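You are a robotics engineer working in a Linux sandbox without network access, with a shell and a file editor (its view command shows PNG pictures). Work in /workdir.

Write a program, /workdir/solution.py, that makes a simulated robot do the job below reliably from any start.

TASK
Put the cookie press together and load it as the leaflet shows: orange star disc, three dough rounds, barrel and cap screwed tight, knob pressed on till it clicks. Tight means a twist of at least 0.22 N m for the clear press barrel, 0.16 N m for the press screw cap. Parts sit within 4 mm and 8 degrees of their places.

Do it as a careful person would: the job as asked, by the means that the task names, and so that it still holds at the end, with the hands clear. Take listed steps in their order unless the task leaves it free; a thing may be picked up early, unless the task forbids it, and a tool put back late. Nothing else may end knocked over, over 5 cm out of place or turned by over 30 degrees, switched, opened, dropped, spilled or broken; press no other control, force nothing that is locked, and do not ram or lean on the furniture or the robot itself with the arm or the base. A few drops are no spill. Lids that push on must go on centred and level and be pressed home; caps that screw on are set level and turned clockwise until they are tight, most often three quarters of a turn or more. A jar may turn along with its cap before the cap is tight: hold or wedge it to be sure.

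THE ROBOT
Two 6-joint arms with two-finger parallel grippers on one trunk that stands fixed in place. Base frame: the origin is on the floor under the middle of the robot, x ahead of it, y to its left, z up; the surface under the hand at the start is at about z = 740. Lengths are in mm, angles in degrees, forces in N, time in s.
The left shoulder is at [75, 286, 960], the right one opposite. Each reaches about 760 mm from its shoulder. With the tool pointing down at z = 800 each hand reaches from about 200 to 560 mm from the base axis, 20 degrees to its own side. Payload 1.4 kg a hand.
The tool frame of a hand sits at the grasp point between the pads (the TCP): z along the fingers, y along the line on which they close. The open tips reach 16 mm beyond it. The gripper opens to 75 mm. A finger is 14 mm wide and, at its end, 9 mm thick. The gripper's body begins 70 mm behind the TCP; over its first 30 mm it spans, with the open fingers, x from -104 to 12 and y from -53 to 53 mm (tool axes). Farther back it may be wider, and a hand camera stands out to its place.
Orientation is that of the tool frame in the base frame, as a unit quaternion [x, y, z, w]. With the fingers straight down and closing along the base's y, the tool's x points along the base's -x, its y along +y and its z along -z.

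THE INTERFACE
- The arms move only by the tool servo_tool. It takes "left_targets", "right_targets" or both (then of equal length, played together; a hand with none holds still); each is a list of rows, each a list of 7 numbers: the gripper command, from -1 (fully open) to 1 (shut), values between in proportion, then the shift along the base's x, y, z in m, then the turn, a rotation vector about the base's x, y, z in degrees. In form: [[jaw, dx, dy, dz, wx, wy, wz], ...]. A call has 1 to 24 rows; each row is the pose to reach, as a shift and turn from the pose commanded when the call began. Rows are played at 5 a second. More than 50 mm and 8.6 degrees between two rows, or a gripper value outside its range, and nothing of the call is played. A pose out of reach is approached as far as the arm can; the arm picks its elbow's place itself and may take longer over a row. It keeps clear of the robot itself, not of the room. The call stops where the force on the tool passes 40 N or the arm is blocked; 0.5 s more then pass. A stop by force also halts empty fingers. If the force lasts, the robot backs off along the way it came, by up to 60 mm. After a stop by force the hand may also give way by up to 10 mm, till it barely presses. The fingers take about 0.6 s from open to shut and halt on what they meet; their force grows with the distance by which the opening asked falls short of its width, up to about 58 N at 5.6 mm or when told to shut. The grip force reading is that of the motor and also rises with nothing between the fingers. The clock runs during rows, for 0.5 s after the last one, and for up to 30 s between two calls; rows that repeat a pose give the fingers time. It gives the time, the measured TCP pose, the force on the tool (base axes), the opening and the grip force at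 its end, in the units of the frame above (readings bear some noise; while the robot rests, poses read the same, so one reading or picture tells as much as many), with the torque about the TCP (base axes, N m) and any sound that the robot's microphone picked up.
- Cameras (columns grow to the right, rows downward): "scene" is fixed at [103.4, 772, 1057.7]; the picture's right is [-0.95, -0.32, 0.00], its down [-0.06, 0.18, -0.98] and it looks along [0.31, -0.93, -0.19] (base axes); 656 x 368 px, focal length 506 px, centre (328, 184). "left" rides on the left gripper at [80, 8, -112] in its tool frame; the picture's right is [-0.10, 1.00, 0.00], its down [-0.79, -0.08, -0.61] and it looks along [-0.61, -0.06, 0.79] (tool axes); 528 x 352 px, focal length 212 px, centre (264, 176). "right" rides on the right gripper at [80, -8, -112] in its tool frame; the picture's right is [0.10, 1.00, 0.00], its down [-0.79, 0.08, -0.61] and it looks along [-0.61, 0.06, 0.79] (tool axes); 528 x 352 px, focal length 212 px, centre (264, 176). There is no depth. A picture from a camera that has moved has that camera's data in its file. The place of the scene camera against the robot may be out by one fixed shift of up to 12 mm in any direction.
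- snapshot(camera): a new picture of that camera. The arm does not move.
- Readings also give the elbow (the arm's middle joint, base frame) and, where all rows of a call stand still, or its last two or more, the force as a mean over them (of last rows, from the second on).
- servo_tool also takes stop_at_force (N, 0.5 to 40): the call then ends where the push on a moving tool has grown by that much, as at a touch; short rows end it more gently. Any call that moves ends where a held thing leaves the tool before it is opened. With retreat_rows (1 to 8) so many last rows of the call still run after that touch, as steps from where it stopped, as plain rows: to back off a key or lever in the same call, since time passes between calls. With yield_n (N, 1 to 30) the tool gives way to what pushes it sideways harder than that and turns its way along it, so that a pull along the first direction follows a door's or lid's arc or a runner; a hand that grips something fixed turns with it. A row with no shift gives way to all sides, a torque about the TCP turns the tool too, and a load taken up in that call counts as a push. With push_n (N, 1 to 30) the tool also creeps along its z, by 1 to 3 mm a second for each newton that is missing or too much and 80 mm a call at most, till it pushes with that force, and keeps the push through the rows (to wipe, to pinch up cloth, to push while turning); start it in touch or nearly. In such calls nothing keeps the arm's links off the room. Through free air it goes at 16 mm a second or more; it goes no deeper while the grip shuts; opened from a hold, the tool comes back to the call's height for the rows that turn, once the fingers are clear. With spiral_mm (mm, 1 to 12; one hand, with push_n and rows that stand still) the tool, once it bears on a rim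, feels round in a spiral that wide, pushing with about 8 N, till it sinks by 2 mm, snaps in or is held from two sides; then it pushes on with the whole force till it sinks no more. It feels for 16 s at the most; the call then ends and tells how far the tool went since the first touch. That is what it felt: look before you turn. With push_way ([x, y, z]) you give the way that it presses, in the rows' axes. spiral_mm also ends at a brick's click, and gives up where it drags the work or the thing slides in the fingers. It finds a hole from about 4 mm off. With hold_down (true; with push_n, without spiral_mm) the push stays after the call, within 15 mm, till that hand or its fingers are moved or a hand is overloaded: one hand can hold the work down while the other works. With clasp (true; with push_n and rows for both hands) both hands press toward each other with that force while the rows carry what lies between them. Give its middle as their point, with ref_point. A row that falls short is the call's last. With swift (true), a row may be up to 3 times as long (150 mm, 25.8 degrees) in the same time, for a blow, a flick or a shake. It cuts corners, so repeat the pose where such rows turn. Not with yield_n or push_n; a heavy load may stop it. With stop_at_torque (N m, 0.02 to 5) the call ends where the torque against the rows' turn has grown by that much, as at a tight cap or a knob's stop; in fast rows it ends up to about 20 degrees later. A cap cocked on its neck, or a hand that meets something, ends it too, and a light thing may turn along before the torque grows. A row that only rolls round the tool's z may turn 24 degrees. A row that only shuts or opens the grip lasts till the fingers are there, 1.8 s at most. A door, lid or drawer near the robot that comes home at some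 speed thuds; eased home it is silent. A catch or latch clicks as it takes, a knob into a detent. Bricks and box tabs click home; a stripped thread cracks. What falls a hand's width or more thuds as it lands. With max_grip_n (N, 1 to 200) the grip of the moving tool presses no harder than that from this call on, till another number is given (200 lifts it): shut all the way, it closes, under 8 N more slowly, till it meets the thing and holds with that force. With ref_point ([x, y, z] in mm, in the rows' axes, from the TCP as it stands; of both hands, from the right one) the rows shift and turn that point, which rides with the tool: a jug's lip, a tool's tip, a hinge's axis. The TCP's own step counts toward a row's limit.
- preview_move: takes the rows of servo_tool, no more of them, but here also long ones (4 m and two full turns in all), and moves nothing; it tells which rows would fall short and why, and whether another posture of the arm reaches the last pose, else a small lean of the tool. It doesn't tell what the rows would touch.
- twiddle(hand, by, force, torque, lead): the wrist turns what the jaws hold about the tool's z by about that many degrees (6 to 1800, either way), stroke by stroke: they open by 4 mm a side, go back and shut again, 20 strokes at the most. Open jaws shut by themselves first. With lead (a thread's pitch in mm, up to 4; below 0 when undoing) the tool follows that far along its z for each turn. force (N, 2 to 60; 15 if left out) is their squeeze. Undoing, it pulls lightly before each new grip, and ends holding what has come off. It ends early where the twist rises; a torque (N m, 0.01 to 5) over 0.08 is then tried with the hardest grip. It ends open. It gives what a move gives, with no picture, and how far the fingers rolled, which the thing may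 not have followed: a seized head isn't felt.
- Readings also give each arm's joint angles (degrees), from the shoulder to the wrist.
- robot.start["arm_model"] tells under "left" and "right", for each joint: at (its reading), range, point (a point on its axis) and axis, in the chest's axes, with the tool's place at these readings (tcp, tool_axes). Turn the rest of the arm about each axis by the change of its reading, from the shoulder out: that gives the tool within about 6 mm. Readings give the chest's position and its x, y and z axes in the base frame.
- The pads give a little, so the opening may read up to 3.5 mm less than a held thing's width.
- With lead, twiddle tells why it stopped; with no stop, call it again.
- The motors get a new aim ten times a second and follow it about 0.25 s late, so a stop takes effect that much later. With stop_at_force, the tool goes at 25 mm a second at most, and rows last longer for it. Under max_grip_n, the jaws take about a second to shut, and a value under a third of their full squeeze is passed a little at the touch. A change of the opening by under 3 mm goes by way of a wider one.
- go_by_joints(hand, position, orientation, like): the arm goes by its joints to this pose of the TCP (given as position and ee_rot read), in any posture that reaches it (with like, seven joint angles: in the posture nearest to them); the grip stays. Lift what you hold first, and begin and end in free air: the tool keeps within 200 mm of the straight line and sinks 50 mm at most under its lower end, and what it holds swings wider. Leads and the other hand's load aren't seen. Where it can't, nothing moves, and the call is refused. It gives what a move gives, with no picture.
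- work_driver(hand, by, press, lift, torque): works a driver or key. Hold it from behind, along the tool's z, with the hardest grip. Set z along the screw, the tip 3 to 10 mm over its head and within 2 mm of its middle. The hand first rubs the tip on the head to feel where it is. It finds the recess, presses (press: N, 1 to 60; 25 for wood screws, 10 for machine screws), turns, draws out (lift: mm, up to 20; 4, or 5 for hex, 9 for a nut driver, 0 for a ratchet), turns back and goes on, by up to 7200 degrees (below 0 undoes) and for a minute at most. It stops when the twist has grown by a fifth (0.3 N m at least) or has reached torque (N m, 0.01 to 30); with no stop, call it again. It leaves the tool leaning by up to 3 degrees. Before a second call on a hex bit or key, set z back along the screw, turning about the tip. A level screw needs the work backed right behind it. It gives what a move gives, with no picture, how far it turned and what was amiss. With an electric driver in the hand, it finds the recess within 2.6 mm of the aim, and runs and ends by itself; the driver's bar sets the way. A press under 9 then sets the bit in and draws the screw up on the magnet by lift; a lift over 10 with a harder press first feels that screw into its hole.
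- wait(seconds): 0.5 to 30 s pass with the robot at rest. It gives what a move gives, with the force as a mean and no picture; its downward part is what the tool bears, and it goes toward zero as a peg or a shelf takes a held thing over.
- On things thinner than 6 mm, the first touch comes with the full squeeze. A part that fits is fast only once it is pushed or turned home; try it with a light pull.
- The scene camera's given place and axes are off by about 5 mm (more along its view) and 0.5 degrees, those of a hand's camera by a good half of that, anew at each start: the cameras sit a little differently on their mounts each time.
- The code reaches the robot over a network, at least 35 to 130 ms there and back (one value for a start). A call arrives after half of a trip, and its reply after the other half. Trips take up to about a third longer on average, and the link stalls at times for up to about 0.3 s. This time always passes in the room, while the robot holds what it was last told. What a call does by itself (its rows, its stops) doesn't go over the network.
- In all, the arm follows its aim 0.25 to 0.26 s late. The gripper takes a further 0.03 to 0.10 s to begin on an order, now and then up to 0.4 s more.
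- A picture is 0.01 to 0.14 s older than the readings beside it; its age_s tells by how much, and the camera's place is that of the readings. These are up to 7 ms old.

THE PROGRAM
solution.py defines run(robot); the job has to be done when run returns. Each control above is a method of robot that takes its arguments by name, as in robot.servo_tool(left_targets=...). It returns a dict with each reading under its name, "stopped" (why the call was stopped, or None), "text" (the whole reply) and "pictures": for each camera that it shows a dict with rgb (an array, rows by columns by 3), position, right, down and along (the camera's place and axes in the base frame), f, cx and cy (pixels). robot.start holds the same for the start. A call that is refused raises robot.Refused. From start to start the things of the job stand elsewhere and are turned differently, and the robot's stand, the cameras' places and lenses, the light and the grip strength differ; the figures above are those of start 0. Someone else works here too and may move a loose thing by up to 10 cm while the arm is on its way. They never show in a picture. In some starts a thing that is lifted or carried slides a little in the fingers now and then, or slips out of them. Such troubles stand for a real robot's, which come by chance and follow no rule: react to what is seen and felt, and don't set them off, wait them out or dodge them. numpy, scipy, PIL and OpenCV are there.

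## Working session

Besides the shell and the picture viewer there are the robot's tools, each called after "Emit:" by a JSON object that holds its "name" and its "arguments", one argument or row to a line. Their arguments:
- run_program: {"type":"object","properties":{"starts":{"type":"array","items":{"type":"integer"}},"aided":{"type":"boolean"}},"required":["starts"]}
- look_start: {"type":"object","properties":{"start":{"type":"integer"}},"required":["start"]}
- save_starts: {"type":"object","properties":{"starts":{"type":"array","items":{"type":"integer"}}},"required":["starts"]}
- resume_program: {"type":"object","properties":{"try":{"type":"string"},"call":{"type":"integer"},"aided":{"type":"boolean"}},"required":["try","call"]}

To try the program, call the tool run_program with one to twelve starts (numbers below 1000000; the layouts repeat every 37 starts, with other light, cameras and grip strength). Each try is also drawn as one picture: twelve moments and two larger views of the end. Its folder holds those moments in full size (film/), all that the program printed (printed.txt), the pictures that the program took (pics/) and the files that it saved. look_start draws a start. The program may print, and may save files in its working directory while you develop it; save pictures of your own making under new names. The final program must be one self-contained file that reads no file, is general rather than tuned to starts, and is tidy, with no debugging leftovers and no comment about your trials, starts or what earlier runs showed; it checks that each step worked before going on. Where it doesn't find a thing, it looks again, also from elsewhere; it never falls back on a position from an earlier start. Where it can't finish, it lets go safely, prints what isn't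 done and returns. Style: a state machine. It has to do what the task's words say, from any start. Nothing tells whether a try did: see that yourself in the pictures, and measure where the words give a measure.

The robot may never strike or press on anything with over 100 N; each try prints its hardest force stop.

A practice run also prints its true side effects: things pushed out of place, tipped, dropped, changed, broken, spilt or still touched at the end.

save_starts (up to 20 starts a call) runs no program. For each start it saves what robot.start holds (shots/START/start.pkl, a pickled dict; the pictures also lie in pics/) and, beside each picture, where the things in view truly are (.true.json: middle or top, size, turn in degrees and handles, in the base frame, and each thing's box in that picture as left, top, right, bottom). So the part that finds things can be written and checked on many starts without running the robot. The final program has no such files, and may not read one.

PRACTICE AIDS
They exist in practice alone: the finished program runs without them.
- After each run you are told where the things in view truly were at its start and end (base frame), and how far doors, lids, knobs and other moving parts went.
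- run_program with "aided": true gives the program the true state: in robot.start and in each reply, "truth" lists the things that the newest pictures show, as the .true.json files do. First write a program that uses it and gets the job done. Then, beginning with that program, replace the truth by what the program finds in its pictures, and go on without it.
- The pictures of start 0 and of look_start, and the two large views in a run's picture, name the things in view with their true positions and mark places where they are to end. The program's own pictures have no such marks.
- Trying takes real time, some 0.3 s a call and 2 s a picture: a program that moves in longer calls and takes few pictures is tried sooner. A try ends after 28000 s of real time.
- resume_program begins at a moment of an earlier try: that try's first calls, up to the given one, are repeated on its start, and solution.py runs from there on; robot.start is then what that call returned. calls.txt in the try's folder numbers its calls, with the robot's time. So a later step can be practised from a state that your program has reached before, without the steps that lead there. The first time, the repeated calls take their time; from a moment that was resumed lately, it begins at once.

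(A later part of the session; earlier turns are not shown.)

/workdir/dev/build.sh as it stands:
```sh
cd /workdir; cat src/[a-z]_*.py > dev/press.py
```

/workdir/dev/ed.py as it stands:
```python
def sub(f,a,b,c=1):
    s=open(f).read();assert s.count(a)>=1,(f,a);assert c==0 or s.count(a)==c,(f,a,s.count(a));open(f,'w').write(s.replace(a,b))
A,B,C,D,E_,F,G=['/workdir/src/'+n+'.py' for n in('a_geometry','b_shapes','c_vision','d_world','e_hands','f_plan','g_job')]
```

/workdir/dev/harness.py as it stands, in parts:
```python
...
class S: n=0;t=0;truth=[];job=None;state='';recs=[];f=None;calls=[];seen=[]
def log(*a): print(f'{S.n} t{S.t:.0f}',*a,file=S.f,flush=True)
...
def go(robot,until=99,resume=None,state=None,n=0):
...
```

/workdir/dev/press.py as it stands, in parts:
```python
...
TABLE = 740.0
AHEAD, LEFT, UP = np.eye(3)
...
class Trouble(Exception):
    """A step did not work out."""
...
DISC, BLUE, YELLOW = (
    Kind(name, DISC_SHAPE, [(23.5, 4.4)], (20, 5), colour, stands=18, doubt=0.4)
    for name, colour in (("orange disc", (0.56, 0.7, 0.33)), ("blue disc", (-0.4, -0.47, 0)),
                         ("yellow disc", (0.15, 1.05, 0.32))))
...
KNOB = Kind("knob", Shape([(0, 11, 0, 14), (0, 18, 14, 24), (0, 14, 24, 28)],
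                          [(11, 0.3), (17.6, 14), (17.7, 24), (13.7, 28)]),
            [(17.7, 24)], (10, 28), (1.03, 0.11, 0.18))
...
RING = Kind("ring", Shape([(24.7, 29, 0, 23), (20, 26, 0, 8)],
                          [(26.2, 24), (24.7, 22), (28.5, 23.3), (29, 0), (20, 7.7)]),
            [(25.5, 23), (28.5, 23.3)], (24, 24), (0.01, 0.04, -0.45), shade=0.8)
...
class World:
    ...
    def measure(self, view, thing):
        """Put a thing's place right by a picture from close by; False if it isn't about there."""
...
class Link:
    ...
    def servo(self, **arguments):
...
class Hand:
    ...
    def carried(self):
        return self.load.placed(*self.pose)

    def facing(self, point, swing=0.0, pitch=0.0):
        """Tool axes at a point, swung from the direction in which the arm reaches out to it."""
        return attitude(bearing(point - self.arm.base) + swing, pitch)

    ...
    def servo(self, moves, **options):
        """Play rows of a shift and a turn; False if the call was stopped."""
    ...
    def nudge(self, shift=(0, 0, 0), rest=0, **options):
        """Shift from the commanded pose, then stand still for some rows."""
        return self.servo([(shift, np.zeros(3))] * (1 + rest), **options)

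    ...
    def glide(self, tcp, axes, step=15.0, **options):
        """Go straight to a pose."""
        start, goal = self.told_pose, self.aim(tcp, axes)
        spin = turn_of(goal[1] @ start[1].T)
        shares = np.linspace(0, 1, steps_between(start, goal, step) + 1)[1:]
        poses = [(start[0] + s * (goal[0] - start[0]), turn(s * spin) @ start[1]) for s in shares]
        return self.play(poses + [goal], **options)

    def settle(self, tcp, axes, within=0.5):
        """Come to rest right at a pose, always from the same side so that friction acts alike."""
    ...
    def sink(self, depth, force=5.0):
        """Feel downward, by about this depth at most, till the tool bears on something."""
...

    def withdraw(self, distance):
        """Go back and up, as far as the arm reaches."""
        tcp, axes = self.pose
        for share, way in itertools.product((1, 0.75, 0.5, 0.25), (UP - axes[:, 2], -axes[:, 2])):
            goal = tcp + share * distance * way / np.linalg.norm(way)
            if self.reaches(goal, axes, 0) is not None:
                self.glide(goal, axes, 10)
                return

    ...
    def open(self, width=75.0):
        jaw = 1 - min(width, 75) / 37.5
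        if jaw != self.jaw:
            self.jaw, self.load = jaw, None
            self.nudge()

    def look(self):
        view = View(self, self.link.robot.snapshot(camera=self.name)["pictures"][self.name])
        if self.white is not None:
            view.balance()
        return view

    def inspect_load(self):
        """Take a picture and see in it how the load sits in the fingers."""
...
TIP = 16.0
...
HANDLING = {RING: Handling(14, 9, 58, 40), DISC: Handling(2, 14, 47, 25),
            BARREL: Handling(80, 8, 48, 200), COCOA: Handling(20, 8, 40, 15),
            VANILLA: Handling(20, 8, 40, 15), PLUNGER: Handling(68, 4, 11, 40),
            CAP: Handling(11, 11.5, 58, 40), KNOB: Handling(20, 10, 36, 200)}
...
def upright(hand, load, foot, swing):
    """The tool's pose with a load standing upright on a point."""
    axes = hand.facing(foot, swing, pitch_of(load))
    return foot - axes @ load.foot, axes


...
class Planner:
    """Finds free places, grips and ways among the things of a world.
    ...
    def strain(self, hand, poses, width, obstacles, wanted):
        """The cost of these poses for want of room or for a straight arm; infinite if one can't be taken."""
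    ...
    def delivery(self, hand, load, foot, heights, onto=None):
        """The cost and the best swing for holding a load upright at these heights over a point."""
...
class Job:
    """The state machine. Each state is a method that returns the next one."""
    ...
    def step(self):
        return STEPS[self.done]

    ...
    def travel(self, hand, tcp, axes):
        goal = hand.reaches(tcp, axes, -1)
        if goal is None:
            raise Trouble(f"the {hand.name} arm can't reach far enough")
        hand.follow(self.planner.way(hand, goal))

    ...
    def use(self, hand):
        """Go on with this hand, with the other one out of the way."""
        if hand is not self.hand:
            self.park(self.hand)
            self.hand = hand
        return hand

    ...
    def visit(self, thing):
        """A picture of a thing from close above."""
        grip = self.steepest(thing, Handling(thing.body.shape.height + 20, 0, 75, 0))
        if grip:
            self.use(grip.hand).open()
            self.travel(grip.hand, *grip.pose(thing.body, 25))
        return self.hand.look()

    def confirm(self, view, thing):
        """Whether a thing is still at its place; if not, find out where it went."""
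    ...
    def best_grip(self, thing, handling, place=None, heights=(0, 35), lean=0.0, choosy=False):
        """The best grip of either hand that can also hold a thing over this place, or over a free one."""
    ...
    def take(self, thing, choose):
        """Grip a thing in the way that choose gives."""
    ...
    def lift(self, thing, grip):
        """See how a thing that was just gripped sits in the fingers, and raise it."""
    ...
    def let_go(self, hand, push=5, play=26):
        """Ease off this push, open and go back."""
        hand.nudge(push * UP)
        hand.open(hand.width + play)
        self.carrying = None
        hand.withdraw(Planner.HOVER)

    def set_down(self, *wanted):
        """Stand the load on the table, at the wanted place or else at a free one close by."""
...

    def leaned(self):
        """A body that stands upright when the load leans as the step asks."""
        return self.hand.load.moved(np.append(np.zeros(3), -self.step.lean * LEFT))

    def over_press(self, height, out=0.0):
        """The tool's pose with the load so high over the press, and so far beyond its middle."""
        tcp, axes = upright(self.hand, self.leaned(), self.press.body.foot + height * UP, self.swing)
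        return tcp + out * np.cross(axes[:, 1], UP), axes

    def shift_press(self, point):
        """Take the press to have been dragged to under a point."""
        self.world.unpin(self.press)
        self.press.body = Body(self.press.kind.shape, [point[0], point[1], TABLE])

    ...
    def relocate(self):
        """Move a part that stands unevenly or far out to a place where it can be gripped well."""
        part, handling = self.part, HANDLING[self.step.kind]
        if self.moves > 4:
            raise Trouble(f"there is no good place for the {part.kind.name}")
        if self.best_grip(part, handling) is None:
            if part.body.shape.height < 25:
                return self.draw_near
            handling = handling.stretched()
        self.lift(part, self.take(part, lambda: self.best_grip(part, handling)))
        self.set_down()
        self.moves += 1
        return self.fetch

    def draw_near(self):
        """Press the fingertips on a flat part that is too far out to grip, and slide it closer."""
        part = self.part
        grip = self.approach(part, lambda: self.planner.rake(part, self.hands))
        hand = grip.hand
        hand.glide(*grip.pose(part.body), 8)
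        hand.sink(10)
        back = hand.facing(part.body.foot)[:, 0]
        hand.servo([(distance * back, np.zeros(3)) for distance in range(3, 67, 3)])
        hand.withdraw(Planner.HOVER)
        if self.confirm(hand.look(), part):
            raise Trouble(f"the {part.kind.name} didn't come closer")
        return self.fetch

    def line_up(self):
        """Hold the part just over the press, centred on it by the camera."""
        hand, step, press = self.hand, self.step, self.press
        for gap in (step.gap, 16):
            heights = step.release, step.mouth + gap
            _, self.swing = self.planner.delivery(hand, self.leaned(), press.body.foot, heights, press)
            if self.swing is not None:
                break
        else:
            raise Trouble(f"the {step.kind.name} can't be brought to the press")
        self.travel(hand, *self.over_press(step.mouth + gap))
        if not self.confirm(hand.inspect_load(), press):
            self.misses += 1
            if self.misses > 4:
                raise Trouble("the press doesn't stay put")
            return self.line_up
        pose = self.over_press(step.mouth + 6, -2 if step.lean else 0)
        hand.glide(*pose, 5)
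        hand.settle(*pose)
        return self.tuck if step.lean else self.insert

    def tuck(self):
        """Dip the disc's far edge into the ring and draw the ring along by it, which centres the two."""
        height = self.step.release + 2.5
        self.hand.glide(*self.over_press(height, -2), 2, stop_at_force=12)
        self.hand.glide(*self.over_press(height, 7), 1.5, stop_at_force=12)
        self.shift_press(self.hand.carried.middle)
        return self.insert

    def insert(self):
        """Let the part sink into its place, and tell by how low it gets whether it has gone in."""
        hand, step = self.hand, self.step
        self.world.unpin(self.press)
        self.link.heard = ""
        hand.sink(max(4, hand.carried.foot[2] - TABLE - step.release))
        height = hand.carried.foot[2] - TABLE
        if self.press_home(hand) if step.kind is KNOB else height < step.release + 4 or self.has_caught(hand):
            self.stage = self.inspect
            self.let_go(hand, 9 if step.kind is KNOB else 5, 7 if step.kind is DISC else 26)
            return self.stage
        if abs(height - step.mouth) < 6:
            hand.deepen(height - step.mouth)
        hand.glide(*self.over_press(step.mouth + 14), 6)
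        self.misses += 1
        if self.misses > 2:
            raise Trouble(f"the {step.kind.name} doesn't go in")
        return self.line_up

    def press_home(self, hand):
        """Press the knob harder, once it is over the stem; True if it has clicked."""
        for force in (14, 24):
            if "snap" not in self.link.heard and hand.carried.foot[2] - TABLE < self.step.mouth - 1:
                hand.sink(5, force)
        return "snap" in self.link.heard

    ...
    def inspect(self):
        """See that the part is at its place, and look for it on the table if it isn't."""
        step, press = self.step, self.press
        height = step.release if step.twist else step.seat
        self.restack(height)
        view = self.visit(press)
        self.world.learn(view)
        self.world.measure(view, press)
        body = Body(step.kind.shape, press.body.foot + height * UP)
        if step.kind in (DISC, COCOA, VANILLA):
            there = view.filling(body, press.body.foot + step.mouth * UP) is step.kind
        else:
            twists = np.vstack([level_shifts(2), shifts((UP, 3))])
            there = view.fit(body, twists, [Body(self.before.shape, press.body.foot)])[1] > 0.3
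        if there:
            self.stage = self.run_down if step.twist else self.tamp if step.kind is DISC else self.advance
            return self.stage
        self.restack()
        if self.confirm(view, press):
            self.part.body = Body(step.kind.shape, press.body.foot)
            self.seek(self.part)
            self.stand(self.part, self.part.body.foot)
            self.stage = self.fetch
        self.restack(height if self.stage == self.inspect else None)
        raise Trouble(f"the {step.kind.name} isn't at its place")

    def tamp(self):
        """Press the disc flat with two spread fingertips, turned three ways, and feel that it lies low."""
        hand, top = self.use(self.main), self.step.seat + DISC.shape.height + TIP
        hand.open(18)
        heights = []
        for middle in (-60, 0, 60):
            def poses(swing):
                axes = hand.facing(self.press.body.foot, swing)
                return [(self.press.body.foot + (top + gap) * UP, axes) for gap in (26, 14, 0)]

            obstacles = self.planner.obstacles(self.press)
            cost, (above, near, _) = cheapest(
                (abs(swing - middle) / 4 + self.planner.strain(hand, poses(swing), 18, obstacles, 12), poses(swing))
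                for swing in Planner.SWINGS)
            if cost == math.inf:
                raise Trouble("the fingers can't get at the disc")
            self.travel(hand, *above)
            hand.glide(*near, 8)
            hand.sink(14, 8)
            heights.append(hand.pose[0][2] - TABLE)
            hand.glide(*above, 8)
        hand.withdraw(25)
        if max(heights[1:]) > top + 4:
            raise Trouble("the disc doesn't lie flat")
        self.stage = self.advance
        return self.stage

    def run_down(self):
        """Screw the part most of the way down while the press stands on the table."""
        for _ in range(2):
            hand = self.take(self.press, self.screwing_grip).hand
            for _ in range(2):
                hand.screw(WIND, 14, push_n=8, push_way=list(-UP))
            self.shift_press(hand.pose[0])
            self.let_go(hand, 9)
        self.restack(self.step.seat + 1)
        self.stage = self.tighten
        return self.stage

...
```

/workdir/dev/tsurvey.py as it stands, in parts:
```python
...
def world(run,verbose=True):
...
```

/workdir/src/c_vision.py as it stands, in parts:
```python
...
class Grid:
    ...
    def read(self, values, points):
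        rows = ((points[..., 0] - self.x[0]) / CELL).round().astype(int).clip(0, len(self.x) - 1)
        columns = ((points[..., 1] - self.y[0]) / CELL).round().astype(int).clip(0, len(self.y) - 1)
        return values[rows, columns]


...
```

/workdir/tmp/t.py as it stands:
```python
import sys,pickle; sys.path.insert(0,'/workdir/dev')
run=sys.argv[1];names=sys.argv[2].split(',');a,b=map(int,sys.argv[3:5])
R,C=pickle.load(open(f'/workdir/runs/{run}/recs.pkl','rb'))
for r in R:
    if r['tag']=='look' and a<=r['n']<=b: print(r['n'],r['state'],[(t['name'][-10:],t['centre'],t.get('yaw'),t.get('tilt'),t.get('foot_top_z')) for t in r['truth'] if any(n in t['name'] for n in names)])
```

```bash
cd /workdir; cut -c1-130 runs/043_start13/log.txt
```

```text
67 t0 RECOVER orange disc
73 t132   measure press True q0.54 [348.5 -81.2 740. ] moved [-1.3 -3.6  0. ] true [358, -78, 752] y-81 T0 z740 
73 t132 TAMP orange disc
77 t141    . r {'push_n': 8} tcp [347.8 -81.  781. ] yaw-23 F [-1.2 -0.2  5.1] Tz -0.04 w 17.7  
78 t142    . r {'push_n': 8} tcp [347.7 -80.9 780.5] yaw-23 F [-1.3 -1.5  6.8] Tz 0.0 w 17.7  
82 t150    . r {'push_n': 8} tcp [349.  -81.8 777.4] yaw37 F [-0.7 -1.2  3.6] Tz 0.02 w 17.6  
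83 t151    . r {'push_n': 8} tcp [348.8 -81.6 777. ] yaw37 F [-1.3 -1.8  6.7] Tz 0.0 w 17.6  
87 t159    . r {'push_n': 8} tcp [349.  -80.4 780.9] yaw97 F [-0.5 -0.5  4.7] Tz 0.02 w 17.7  
89 t162 TROUBLE the disc doesn't lie flat
89 t162 RECOVER orange disc
94 t168   measure press True q0.54 [349.4 -82.9 740. ] moved [ 0.5 -1.2  0. ] true [358, -78, 752] y-81 T0 z740 
94 t168 TAMP orange disc
98 t176    . r {'push_n': 8} tcp [348.4 -83.4 781.1] yaw-23 F [-1.  -0.8  3.8] Tz 0.01 w 18.0  
99 t177    . r {'push_n': 8} tcp [348.6 -83.7 780.5] yaw-23 F [-2.2 -0.7  6.3] Tz -0.02 w 18.0  
103 t185    . r {'push_n': 8} tcp [349.3 -83.5 777.5] yaw37 F [-0.4 -0.4  3.3] Tz 0.04 w 18.0  
104 t186    . r {'push_n': 8} tcp [349.4 -83.6 777.3] yaw37 F [0.7 0.5 6.9] Tz -0.01 w 17.5  
108 t194    . r {'push_n': 8} tcp [347.9 -83.  781.5] yaw97 F [-1.2  0.6  5.5] Tz -0.04 w 17.9  
109 t196    . r {'push_n': 8} tcp [347.8 -83.  781. ] yaw97 F [-1.6  0.   7.6] Tz -0.03 w 18.0  
111 t198 TROUBLE the disc doesn't lie flat
111 t198 RECOVER orange disc
116 t205   measure press True q0.51 [349.  -82.9 740. ] moved [ 0.1 -0.5  0. ] true [357, -78, 752] y-81 T0 z740 
116 t205 TAMP orange disc
120 t213    . r {'push_n': 8} tcp [349.6 -83.2 780. ] yaw-23 F [-0.2  0.4  4.9] Tz -0.02 w 18.4  
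121 t214    . r {'push_n': 8} tcp [349.5 -83.1 779.4] yaw-23 F [-1.5 -1.6  6.5] Tz -0.01 w 18.4  
125 t222    . r {'push_n': 8} tcp [349.  -83.3 777.8] yaw37 F [ 0.3 -0.8  4.2] Tz -0.02 w 18.7  
126 t223    . r {'push_n': 8} tcp [348.9 -83.4 777.1] yaw37 F [ 0.  -0.9  6.2] Tz -0.03 w 18.7  
130 t232    . r {'push_n': 8} tcp [348.3 -83.5 780.8] yaw97 F [-0.5 -0.6  6.2] Tz -0.04 w 18.0  
131 t233    . r {'push_n': 8} tcp [348.5 -83.8 780.5] yaw97 F [-0.2  0.7  7.6] Tz 0.0 w 18.0  
133 t235 TROUBLE the disc doesn't lie flat
133 t235 RECOVER orange disc
138 t242   measure press True q0.55 [348.7 -83.1 740. ] moved [-0.1 -0.5  0. ] true [357, -78, 752] y-81 T0 z740 
138 t242 TAMP orange disc
142 t250    . r {'push_n': 8} tcp [348.  -83.9 780.1] yaw-23 F [-1.1 -0.1  5.1] Tz -0.03 w 17.5  
143 t251    . r {'push_n': 8} tcp [347.7 -83.6 779.7] yaw-23 F [-0.6 -0.8  6.5] Tz -0.04 w 17.5  
147 t259    . r {'push_n': 8} tcp [349.5 -83.4 777.1] yaw37 F [-0.3 -0.5  4.1] Tz -0.04 w 17.4  
148 t260    . r {'push_n': 8} tcp [349.2 -83.1 776.5] yaw37 F [-0.6 -1.7  5.8] Tz -0.02 w 17.4  
152 t269    . r {'push_n': 8} tcp [348.6 -83.1 779.9] yaw97 F [-1.2 -0.6  5. ] Tz -0.01 w 17.5  
153 t270    . r {'push_n': 8} tcp [348.3 -82.8 779.5] yaw97 F [-1.1  0.4  7.2] Tz -0.01 w 17.5  
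155 t273 TROUBLE the disc doesn't lie flat
155 t273 RECOVER orange disc
160 t279   measure press True q0.54 [348.6 -83.7 740. ] moved [-0.2 -0.9  0. ] true [357, -79, 752] y-81 T0 z740 
160 t279 TAMP orange disc
164 t288    . r {'push_n': 8} tcp [350. -83. 779.] yaw-23 F [-1.5 -1.   4.9] Tz 0.05 w 17.7  
165 t289    . r {'push_n': 8} tcp [349.9 -83.  778.5] yaw-23 F [-1.  -1.   6.8] Tz 0.0 w 17.7  
169 t297    . r {'push_n': 8} tcp [348.8 -84.9 777.5] yaw37 F [0.6 0.1 3.2] Tz -0.03 w 17.7  
170 t298    . r {'push_n': 8} tcp [348.6 -84.6 776.7] yaw37 F [-0.6  0.   6.4] Tz -0.02 w 17.7  
174 t306    . r {'push_n': 8} tcp [348.7 -82.9 779.8] yaw97 F [-0.4  0.2  4.4] Tz -0.01 w 17.7  
175 t307    . r {'push_n': 8} tcp [348.8 -83.1 779. ] yaw97 F [-2.2 -0.9  6.3] Tz -0.04 w 17.8  
177 t310 TROUBLE the disc doesn't lie flat
177 t310 RECOVER orange disc
182 t317   measure press True q0.55 [347.7 -84.  740. ] moved [-0.9 -1.   0. ] true [356, -79, 752] y-81 T0 z740 
182 t317 TAMP orange disc
186 t325    . r {'push_n': 8} tcp [348.3 -84.2 778.9] yaw-23 F [-0.1  0.3  3.8] Tz -0.06 w 17.6  
187 t326    . r {'push_n': 8} tcp [348.2 -83.8 778.1] yaw-23 F [0.2 0.4 6.6] Tz -0.03 w 17.6  
191 t334    . r {'push_n': 8} tcp [347.9 -83.9 777.6] yaw37 F [ 0.5 -0.2  3. ] Tz -0.04 w 17.6  
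192 t335    . r {'push_n': 8} tcp [347.8 -83.8 776.5] yaw37 F [-0.7 -1.5  7.1] Tz -0.01 w 17.5  
196 t343    . r {'push_n': 8} tcp [346.7 -83.9 779.8] yaw97 F [-0.8 -0.8  4.1] Tz 0.01 w 17.6  
197 t344    . r {'push_n': 8} tcp [346.6 -83.9 779.4] yaw97 F [-0.7  0.5  6. ] Tz -0.02 w 17.6  
199 t347 TROUBLE the disc doesn't lie flat
199 t347 GIVE_UP orange disc
199 t347 RECOVER orange disc
204 t354   measure press True q0.54 [347.6 -84.4 740. ] moved [-0.7 -1.2  0. ] true [356, -79, 752] y-80 T0 z740 
205 t358 END 0
```

```bash
cd /workdir; ls runs/043_start13/job*| head -3; cat > solution.py <<'E'
import sys; sys.path.insert(0,'/workdir/dev')
from harness import *
def state(self):
    self.hand.look();T={t['name'][-4:]:t for t in S.truth if 'orange' in t['name'] or 'foot ring' in t['name']}
    log('STATE',T['disc']['centre'],T['disc']['tilt'],T['disc']['foot_top_z'],T['disc']['yaw'],T['ring']['centre'],T['ring']['yaw']);return T
def probe(self):
    h=self.use(self.main);h.withdraw(30)
    self.confirm(self.visit(self.press),self.press)
    T=state(self)
    high=np.array(T['disc']['centre'])-T['ring']['centre'];high[2]=0;high/=np.linalg.norm(high)+1e-9
    h.open(4)
    for force in (2,5,10):
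        foot=self.press.body.foot;axes=h.facing(foot)
        self.travel(h,foot+60*UP+11*high,axes);h.glide(foot+45*UP+11*high,axes,8);h.sink(14,force)
        h.servo([(-s*high,np.zeros(3)) for s in np.arange(1.5,22,1.5)],push_n=force,push_way=list(-UP))
        h.withdraw(50);self.world.measure(h.look(),self.press) or self.confirm(self.visit(self.press),self.press);h.open(4)
        if state(self)['disc']['tilt']==0: break
Job.probe=probe
def run(robot): go(robot,resume='/workdir/runs/043_start13/job_89.pkl',state='probe',n=89)
E
```

```text
runs/043_start13/job_111.pkl
runs/043_start13/job_133.pkl
runs/043_start13/job_155.pkl
```

Emit:
{"name": "resume_program", "arguments": {
  "try": "043_start13",
  "call": 89,
  "aided": true
}}

```text
start 13: the program ran to its end; ended at 201 s after 31 calls; force stops 0; side effects: none; picture: runs/044_start13/film.png
truly, at the start (base frame, mm): press foot ring middle [509.0, 322.0, 752.0], turned -71.0 degrees; orange star disc middle [467.0, 201.0, 760.0], turned -84.0 degrees; cocoa dough round middle [476.0, -114.0, 752.0], turned -10.0 degrees; vanilla dough round middle [431.0, -7.0, 758.0], turned -111.0 degrees; cocoa dough round middle [626.0, 171.0, 752.0], turned 68.0 degrees; press plunger middle [515.0, 114.0, 785.0], turned 119.0 degrees; clear press barrel middle [426.0, 94.0, 787.0], turned 40.0 degrees; press screw cap middle [686.0, -106.0, 748.0], turned 154.0 degrees; red press knob middle [689.0, 344.0, 754.0], turned -126.0 degrees; yellow flower disc middle [388.0, 192.0, 760.0], turned -84.0 degrees; wooden disc rest middle [467.0, 201.0, 749.0], turned -84.0 degrees; brown carton middle [388.0, 464.0, 754.0], turned -86.0 degrees; small white board middle [504.0, -15.0,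 743.0], turned -100.0 degrees; blue clover disc middle [547.0, 210.0, 760.0], turned -84.0 degrees; yellow carton middle [498.0, 464.0, 754.0], turned -95.0 degrees; clear square lid middle [433.0, -322.0, 760.0], turned -90.0 degrees
truly, at the end (base frame, mm): press foot ring middle [358.0, -78.0, 752.0], turned -81.0 degrees; orange star disc middle [356.0, -79.0, 755.0], turned -72.0 degrees; cocoa dough round middle [476.0, -114.0, 752.0], turned -10.0 degrees; vanilla dough round middle [431.0, -7.0, 758.0], turned -111.0 degrees; cocoa dough round middle [626.0, 171.0, 752.0], turned 68.0 degrees; press plunger middle [515.0, 114.0, 785.0], turned 119.0 degrees; clear press barrel middle [426.0, 94.0, 787.0], turned 40.0 degrees; press screw cap middle [686.0, -106.0, 748.0], turned 154.0 degrees; red press knob middle [689.0, 344.0, 754.0], turned -126.0 degrees; small white board middle [504.0, -15.0, 743.0], turned -100.0 degrees; clear square lid middle [433.0, -322.0, 760.0], turned -90.0 degrees; yellow flower disc middle [388.0, 192.0, 760.0], turned -84.0 degrees; wooden disc rest middle [467.0, 201.0, 749.0], turned -84.0 degrees; brown carton middle [388.0, 464.0, 754.0], turned -86.0 degrees; blue clover disc middle [547.0, 210.0, 760.0], turned -84.0 degrees; yellow carton middle [498.0, 464.0, 754.0], turned -95.0 degrees
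done 0 t 201.0 cpu 2
```

```bash
cd /workdir; cut -c1-130 runs/044_start13/log.txt
```

```text
93 t167   measure press True q0.54 [349.2 -83.6 740. ] moved [ 0.5 -1.9  0. ] true [357, -79, 752] y-81 T0 z740 
94 t167 STATE [355.0, -80.0, 755.0] 23 [743.0, 767.0] -70.0 [357.0, -79.0, 752.0] -81.0
98 t172    . r {'push_n': 2} tcp [341.2 -88.3 782.4] yaw37 F [ 0.3 -1.   0.8] Tz -0.01 w 4.4  
99 t173    . r {'push_n': 2} tcp [341.9 -88.4 780.5] yaw37 F [-1.2 -1.2  3.6] Tz 0.01 w 4.4  
100 t174    . r {'push_n': 2} tcp [341.9 -88.3 780.3] yaw37 F [-0.2  0.1  3.9] Tz 0.0 w 4.4  
101 t178    . r {'push_n': 2} tcp [354.7 -81.3 776. ] yaw37 F [-2.2 -1.4  1.8] Tz -0.06 w 4.4  
103 t180   measure press True q0.55 [349.4 -82.8 740. ] moved [0.2 0.7 0. ] true [358, -78, 752] y-81 T0 z740 
104 t180 STATE [356.0, -79.0, 755.0] 23 [743.0, 768.0] -71.0 [358.0, -78.0, 752.0] -81.0
107 t184    . r {'push_n': 5} tcp [339.1 -87.2 781.7] yaw37 F [-1.2 -0.4  2.9] Tz -0.01 w 4.4  
108 t185    . r {'push_n': 5} tcp [339.  -87.2 781.2] yaw37 F [-0.1 -1.3  4.6] Tz 0.0 w 4.4  
109 t188    . r {'push_n': 5} tcp [341.5 -87.4 780.1] yaw37 F [-2.6 -2.1  5.7] Tz 0.02 w 4.4  
111 t190   measure press True q0.58 [349.3 -82.3 740. ] moved [-0.2  0.5  0. ] true [358, -78, 752] y-81 T0 z740 
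112 t190 STATE [356.0, -79.0, 755.0] 22 [743.0, 768.0] -72.0 [358.0, -78.0, 752.0] -81.0
115 t194    . r {'push_n': 10} tcp [342.  -86.3 780. ] yaw37 F [-0.9 -0.6  3.9] Tz 0.0 w 4.3  
116 t196    . r {'push_n': 10} tcp [342.  -85.9 779.4] yaw37 F [-0.8 -0.9  7.1] Tz 0.0 w 4.3  
117 t199    . r {'push_n': 10} tcp [344.2 -86.2 777.9] yaw37 F [-3.7 -0.8 10.5] Tz 0.03 w 4.4  
119 t201   measure press True q0.58 [350.  -82.7 740. ] moved [ 0.8 -0.4  0. ] true [358, -78, 752] y-81 T0 z740 
120 t201 STATE [356.0, -79.0, 755.0] 21 [743.0, 767.0] -72.0 [358.0, -78.0, 752.0] -81.0
120 t201 END 0
```

```bash
cd /workdir; cat > tmp/e2.py <<'E'
import sys; sys.path.insert(0,'dev')
from ed import *
def cut(f,a,b,new):
    s=open(f).read();i=s.index(a);j=s.index(b,i);open(f,'w').write(s[:i]+new+s[j:])
sub(E_,'''    def withdraw(self, distance):''','''    def ease_off(self):
        """Rise just so far that the tool bears on nothing."""
        height = self.pose[0][2]
        for _ in range(8):
            if self.pose[0][2] < height + 1.2:
                self.nudge(2.5 * UP)

    def withdraw(self, distance):''')
sub(G,'''        return self.tuck if step.lean else self.insert
''','''        return self.insert
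''')
cut(G,'    def tuck(self):','    def insert(self):','')
sub(G,'''            self.stage = self.inspect
            self.let_go(hand, 9 if step.kind is KNOB else 5, 7 if step.kind is DISC else 26)
            return self.stage
''','''            self.stage = self.inspect
            if step.lean:
                return self.tuck
            self.let_go(hand, 9 if step.kind is KNOB else 5)
            return self.stage
''')
sub(G,'''    def press_home(self, hand):''','''    def tuck(self):
        """Draw the ring along by the disc's dipped edge, which centres the two, and let the disc fall in."""
        hand = self.hand
        height = hand.carried.foot[2] - TABLE + 2.5
        hand.ease_off()
        hand.glide(*self.over_press(height, 7), 1.5, stop_at_force=12)
        self.shift_press(hand.carried.middle)
        self.let_go(hand, 0, 7)
        return self.inspect

    def press_home(self, hand):''')
cut(G,'    def tamp(self):','    def run_down(self):','''    def feel_disc(self):
        """Feel with two spread fingertips, turned one way and then across, whether the disc lies flat."""
        hand, top = self.use(self.main), self.step.seat + DISC.shape.height + TIP
        foot, obstacles = self.press.body.foot, self.planner.obstacles(self.press)
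        ways = {swing: [(foot + (top + gap) * UP, hand.facing(foot, swing)) for gap in (30, 16, 0)]
                for swing in Planner.SWINGS}
        costs = {swing: self.planner.strain(hand, poses, 18, obstacles, 12) for swing, poses in ways.items()}
        hand.open(18)
        flat = True
        for wanted in (-45, 45):
            swing = min(ways, key=lambda other: costs[other] + abs(other - wanted) / 4)
            if costs[swing] == math.inf:
                raise Trouble("the fingers can't get at the disc")
            above, near, _ = ways[swing]
            self.travel(hand, *above)
            hand.glide(*near, 8)
            hand.sink(16)
            flat = flat and hand.pose[0][2] - TABLE < top + 4
            hand.glide(*above, 8)
        hand.withdraw(25)
        self.stage = self.advance if flat else self.free_disc
        if not flat:
            raise Trouble("the disc doesn't lie flat")
        return self.stage

    def free_disc(self):
        """Lower the ring over the knob, whose top lifts the jammed disc and lets it settle flat."""
        def choose():
            return self.best_grip(ring, HANDLING[RING], knob.body.foot, (13, 60), choosy=self.moves < 2)

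        ring, site = self.press, self.press.body.foot
        knob = self.part = next(thing for thing in self.world.things if thing.kind is KNOB)
        if knob.doubt > 1 or choose() is None:
            return self.relocate
        self.lift(ring, self.take(ring, choose))
        hand = self.hand
        if self.hold_over(knob, hand.load, (13, 60)):
            pose = upright(hand, hand.load, knob.body.foot + 34 * UP, self.swing)
            hand.glide(*pose, 5)
            hand.settle(*pose)
            hand.glide(pose[0] - 21 * UP, pose[1], 3, stop_at_force=10)
            hand.glide(pose[0] + 20 * UP, pose[1], 3)
            self.stage = self.feel_disc
        self.set_down(site)
        return self.stage

''')
sub(G,'''self.tamp if''','''self.feel_disc if''')
sub(G,'''    def leaned(self):''','''    def hold_over(self, thing, load, heights):
        """Hold a load at the last of these heights over a thing, and see whether that is still there."""
        hand = self.hand
        _, self.swing = self.planner.delivery(hand, load, thing.body.foot, heights, thing)
        if self.swing is None:
            raise Trouble(f"the load can't be brought to the {thing.kind.name}")
        self.travel(hand, *upright(hand, load, thing.body.foot + heights[-1] * UP, self.swing))
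        return self.confirm(hand.inspect_load(), thing)

    def leaned(self):''')
cut(G,'''        hand, step, press = self.hand, self.step, self.press
        for gap in''','''            self.misses += 1
            if self.misses > 4''','''        hand, step, press = self.hand, self.step, self.press
        heights = step.release, step.mouth + step.gap
        if self.planner.delivery(hand, self.leaned(), press.body.foot, heights, press)[1] is None:
            heights = step.release, step.mouth + 16
        if not self.hold_over(press, self.leaned(), heights):
''')
sub(G,"part, handling = self.part, HANDLING[self.step.kind]\n","part, handling = self.part, HANDLING[self.part.kind]\n")
sub(G,'''        self.moves += 1
        return self.fetch
''','''        self.moves += 1
        return self.stage
''')
sub(G,'''didn't come closer")
        return self.fetch
''','''didn't come closer")
        return self.stage
''')
E
python3 tmp/e2.py; sh dev/build.sh; cat > solution.py <<'E'
import sys; sys.path.insert(0,'/workdir/dev')
from harness import *
Job.tamp=Job.feel_disc
def probe(self):
    h=self.use(self.main);h.withdraw(30);self.troubles=5
    self.confirm(self.visit(self.press),self.press)
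    return self.feel_disc
Job.probe=probe
def run(robot): go(robot,until=1,resume='/workdir/runs/043_start13/job_89.pkl',state='probe',n=89)
E
```

```text
(no output)
```

Emit:
{"name": "resume_program", "arguments": {
  "try": "043_start13",
  "call": 89,
  "aided": true
}}

```text
start 13: the program ran to its end; ended at 342 s after 103 calls; force stops 0; side effects: none; picture: runs/045_start13/film.png
truly, at the start (base frame, mm): press foot ring middle [509.0, 322.0, 752.0], turned -71.0 degrees; orange star disc middle [467.0, 201.0, 760.0], turned -84.0 degrees; cocoa dough round middle [476.0, -114.0, 752.0], turned -10.0 degrees; vanilla dough round middle [431.0, -7.0, 758.0], turned -111.0 degrees; cocoa dough round middle [626.0, 171.0, 752.0], turned 68.0 degrees; press plunger middle [515.0, 114.0, 785.0], turned 119.0 degrees; clear press barrel middle [426.0, 94.0, 787.0], turned 40.0 degrees; press screw cap middle [686.0, -106.0, 748.0], turned 154.0 degrees; red press knob middle [689.0, 344.0, 754.0], turned -126.0 degrees; yellow flower disc middle [388.0, 192.0, 760.0], turned -84.0 degrees; wooden disc rest middle [467.0, 201.0, 749.0], turned -84.0 degrees; brown carton middle [388.0, 464.0, 754.0], turned -86.0 degrees; small white board middle [504.0, -15.0, 743.0], turned -100.0 degrees; blue clover disc middle [547.0, 210.0, 760.0], turned -84.0 degrees; yellow carton middle [498.0, 464.0, 754.0], turned -95.0 degrees; clear square lid middle [433.0, -322.0, 760.0], turned -90.0 degrees
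truly, at the end (base frame, mm): press foot ring middle [357.0, -105.0, 752.0], turned -143.0 degrees; orange star disc middle [356.0, -104.0, 755.0], turned -134.0 degrees; cocoa dough round middle [476.0, -114.0, 752.0], turned -10.0 degrees; vanilla dough round middle [431.0, -7.0, 758.0], turned -111.0 degrees; cocoa dough round middle [626.0, 171.0, 752.0], turned 68.0 degrees; press plunger middle [515.0, 114.0, 785.0], turned 119.0 degrees; clear press barrel middle [426.0, 94.0, 787.0], turned 40.0 degrees; press screw cap middle [686.0, -106.0, 748.0], turned 154.0 degrees; red press knob middle [359.0, 282.0, 754.0], turned -157.0 degrees; clear square lid middle [433.0, -322.0, 760.0], turned -90.0 degrees; clear gift box middle [433.0, -522.0, 758.0], turned -90.0 degrees; yellow flower disc middle [388.0, 192.0, 760.0], turned -84.0 degrees; yellow carton middle [498.0, 464.0, 754.0], turned -95.0 degrees; wooden disc rest middle [467.0, 201.0, 749.0], turned -84.0 degrees; red divider strip middle [566.0, -427.0, 760.0], turned -90.0 degrees; blue clover disc middle [547.0, 210.0, 760.0], turned -84.0 degrees
truly, parts that move: pink cookie mailer right inner wall turns from 90 (shut) to 0 (open) degrees: -0 at the start, -0 to -0 on the way, -0 at the end; pink cookie mailer right front ear turns from 90 (shut) to 0 (open) degrees: -0 at the start, -0 to -0 on the way, -0 at the end; pink cookie mailer right lid wing turns from 90 (shut) to 0 (open) degrees: 0 at the start, 0 to 0 on the way, 0 at the end; pink cookie mailer right back ear turns from 90 (shut) to 0 (open) degrees: 0 at the start, 0 to 0 on the way, 0 at the end; pink cookie mailer right wall top turns from 90 (shut) to 0 (open) degrees: -0 at the start, -0 to -0 on the way, -0 at the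 end
feel_disc: the disc doesn't lie flat
free_disc: the knob has left its place
free_disc: the knob has left its place
not done: orange disc, barrel, cocoa round, vanilla round, cocoa round, plunger, cap, knob
done 0 t 341.8 cpu 12
```

```bash
cd /workdir; cut -c1-170 runs/045_start13/log.txt | grep -v settle; python3 tmp/t.py 045_start13 orange 0 999 | cut -c1-100
```

```text
93 t167   measure press True q0.55 [349.1 -83.5 740. ] moved [ 0.3 -1.8  0. ] true [357, -79, 752] y-81 T0 z740 
93 t167 FEEL_DISC orange disc
97 t175    . r {'push_n': 5.0} tcp [349.6 -84.4 779.6] yaw-8 F [-0.7  0.3  3.1] Tz 0.04 w 18.2  
98 t176    . r {'push_n': 5.0} tcp [349.4 -84.  779.1] yaw-8 F [-0.5 -0.8  5.4] Tz 0.02 w 18.2  
102 t185    . r {'push_n': 5.0} tcp [348.6 -83.9 781.2] yaw82 F [0.  0.5 3.7] Tz 0.02 w 18.2  
103 t186    . r {'push_n': 5.0} tcp [348.4 -83.7 780.8] yaw82 F [-0.4  0.4  4.4] Tz -0.01 w 18.3  
105 t189 TROUBLE the disc doesn't lie flat
105 t189 RECOVER orange disc
110 t195   measure press True q0.56 [348.9 -83.2 740. ] moved [ 0.1 -0.4  0. ] true [357, -79, 752] y-81 T0 z740 
110 t195 FREE_DISC orange disc
110 t195 RELOCATE orange disc
114 t206   measure knob False q0.00 [681.2 336.9 740. ] moved [0. 0. 0.] true [700, 436, 754] y-126 T0 z740 
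114 t206   TRACE knob True [689.7 419.1 740. ] true [700, 436, 754] y-126 T0 z740
116 t208   measure knob True q0.38 [689.8 428.8 740. ] moved [0.1 9.7 0. ] true [700, 436, 754] y-126 T0 z740 
118 t210   measure knob True q0.33 [688.7 432.6 740. ] moved [0. 0. 0.] true [700, 436, 754] y-126 T0 z740 
123 t218    . l {'max_grip_n': 200} tcp [682.1 434.2 767.6] yaw-19 F [-1.1 -0.4  0.6] Tz 0.04 w 33.6  
128 t226   LOAD [ 8.8 -1.1 32.9] d [-6.9 -0.4  9.5] pitch 45.9 d0.9 w 33.6 true [367, 278, 794] y-156 T0 z780
130 t229    . l {'push_n': 5.0} foot [351.2 277.4 740.2] yaw-49 F [ 0.7 -0.4  1.1] Tz 0.03 w 33.6  
131 t230    . l {'push_n': 5.0} foot [356.  276.2 739.7] yaw-50 F [-0.8 -0.3  5.2] Tz 0.04 w 33.6  
131 t230   SUNK knob to -0.3 want 0
135 t234   measure knob True q0.51 [352.3 278.  740. ] moved [ 0.1 -0.2  0. ] true [359, 282, 754] y-157 T0 z740 
135 t234 FREE_DISC orange disc
139 t241   measure press True q0.45 [349.1 -82.3 740. ] moved [0.5 0.3 0. ] true [357, -79, 752] y-81 T0 z740 
142 t246    . l {'max_grip_n': 40} tcp [349.8 -82.7 760.7] yaw-113 F [-1.   2.3 -0.5] Tz -0.02 w 57.2  
148 t256   measure knob False q0.00 [352.4 278.2 740. ] moved [0. 0. 0.] true [359, 282, 754] y-157 T0 z740 ERR pre l out 1.1 side 0.5 z -1.9 pitch -0 T1
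148 t256   TRACE knob False [352.4 278.2 740. ] true [359, 282, 754] y-157 T0 z740
148 t256 TROUBLE the knob has left its place
148 t256 RECOVER orange disc
153 t266    . l {'push_n': 5.0} foot [ 347.5 -110.3  741.9] yaw20 F [-1.4  0.8 -0.3] Tz -0.01 w 57.2  
154 t268    . l {'push_n': 5.0} foot [ 347.6 -110.3  739.8] yaw20 F [0.1 1.1 1.5] Tz 0.01 w 57.2  
155 t269    . l {'push_n': 5.0} foot [ 348.3 -110.5  739.9] yaw20 F [ 4.9 -6.   3.3] Tz 0.02 w 57.2  
155 t269   SUNK press to -0.1 want 0
159 t274   measure press True q0.41 [ 346.1 -109.1  740. ] moved [-0.2 -0.4  0. ] true [355, -104, 752] y52 T0 z740 
163 t284   measure press True q0.47 [ 346.5 -108.6  740. ] moved [0.  0.1 0. ] true [355, -104, 752] y52 T0 z740 
163 t284 FREE_DISC orange disc
167 t295   measure press True q0.51 [ 346.1 -108.2  740. ] moved [-0.3  0.3  0. ] true [355, -104, 752] y52 T0 z740 
170 t300    . l {'max_grip_n': 40} tcp [ 346.2 -108.3  760.6] yaw-145 F [ 0.8 -1.6  0.4] Tz 0.02 w 55.5  
176 t311   measure knob False q0.00 [352.2 278.5 740. ] moved [0. 0. 0.] true [359, 282, 754] y-157 T0 z740 ERR pre l out 2.1 side -0.6 z -1.1 pitch 0 T1
176 t311   TRACE knob False [352.2 278.5 740. ] true [359, 282, 754] y-157 T0 z740
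176 t311 TROUBLE the knob has left its place
176 t311 GIVE_UP orange disc
176 t311 RECOVER orange disc
181 t321    . l {'push_n': 5.0} foot [ 349.4 -111.3  742.2] yaw20 F [-0.4  0.1 -0.6] Tz -0.02 w 55.5  
182 t322    . l {'push_n': 5.0} foot [ 349.6 -111.1  739.7] yaw20 F [-2.4  2.1  1.7] Tz -0.01 w 55.5  
183 t324    . l {'push_n': 5.0} foot [ 349.6 -111.4  739.6] yaw20 F [ 0.9 -0.8  3.3] Tz 0.0 w 55.5  
183 t324   SUNK press to -0.4 want 0
187 t327   measure press True q0.45 [ 348.5 -110.9  740. ] moved [-0.1 -0.4  0. ] true [357, -105, 752] y-143 T0 z740 
191 t338   measure press True q0.50 [ 348.9 -109.7  740. ] moved [0.  0.3 0. ] true [357, -105, 752] y-143 T0 z740 
192 t342 END 0
93  [(' star disc', [355.0, -80.0, 755.0], -70.0, 23, [743.0, 767.0])]
110 recover [(' star disc', [355.0, -80.0, 755.0], -71.0, 22, [743.0, 767.0])]
114 relocate [(' star disc', [355.0, -80.0, 755.0], -71.0, 22, [743.0, 767.0])]
116 relocate [(' star disc', [355.0, -80.0, 755.0], -71.0, 22, [743.0, 767.0])]
118 relocate [(' star disc', [355.0, -80.0, 755.0], -71.0, 22, [743.0, 767.0])]
124 relocate [(' star disc', [355.0, -80.0, 755.0], -71.0, 22, [743.0, 767.0])]
128 relocate [(' star disc', [355.0, -80.0, 755.0], -71.0, 22, [743.0, 767.0])]
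135 relocate [(' star disc', [355.0, -80.0, 755.0], -71.0, 22, [743.0, 767.0])]
139 free_disc [(' star disc', [355.0, -80.0, 755.0], -71.0, 22, [743.0, 767.0])]
143 free_disc [(' star disc', [356.0, -80.0, 755.0], -71.0, 23, [743.0, 767.0])]
148 free_disc [(' star disc', [358.0, 282.0, 816.0], 37.0, 24, [803.0, 828.0])]
151 recover [(' star disc', [358.0, -105.0, 790.0], 62.0, 24, [778.0, 802.0])]
159 recover [(' star disc', [357.0, -105.0, 755.0], 62.0, 23, [743.0, 767.0])]
163 recover [(' star disc', [357.0, -105.0, 755.0], 62.0, 23, [743.0, 767.0])]
167 free_disc [(' star disc', [357.0, -105.0, 755.0], 62.0, 23, [743.0, 767.0])]
171 free_disc [(' star disc', [357.0, -104.0, 755.0], 61.0, 23, [743.0, 767.0])]
176 free_disc [(' star disc', [355.0, 286.0, 820.0], -158.0, 23, [808.0, 831.0])]
179 recover [(' star disc', [354.0, -102.0, 790.0], -134.0, 23, [778.0, 803.0])]
187 recover [(' star disc', [356.0, -104.0, 755.0], -134.0, 23, [743.0, 767.0])]
191 recover [(' star disc', [356.0, -104.0, 755.0], -134.0, 23, [743.0, 767.0])]
```

```bash
cd /workdir; ls; ls dev dev/src 2>/dev/null; wc -l dev/src/* 2>/dev/null; cat dev/build.sh; cat dev/stub.py; cat solution.py | head -60
```

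```text
dev
pics
runs
shots
solution.py
src
start0
tmp
dev:
__pycache__
ba0.py
bare.py
base.py
brief.sh
build.sh
cal0.py
col0.py
depth.py
ed.py
fing0.py
fing1.py
fit0.py
fit1.py
fit2.py
harness.py
kin.py
kin0.py
lag.py
mont.py
press.py
prof.py
replay.py
rz.py
seq.py
show.py
stub.py
sum.sh
sum2.sh
tdough.py
tdough2.py
tfill.py
tinsp.py
tload.py
tplan.py
tplan2.py
truecam.py
truths.py
tsurvey.py
xarm.py
cd /workdir; cat src/[a-z]_*.py > dev/press.py
import sys; sys.path.insert(0,'/workdir/dev')
from harness import go
def run(robot): go(robot)
import sys; sys.path.insert(0,'/workdir/dev')
from harness import *
Job.tamp=Job.feel_disc
def probe(self):
    h=self.use(self.main);h.withdraw(30);self.troubles=5
    self.confirm(self.visit(self.press),self.press)
    return self.feel_disc
Job.probe=probe
def run(robot): go(robot,until=1,resume='/workdir/runs/043_start13/job_89.pkl',state='probe',n=89)
```

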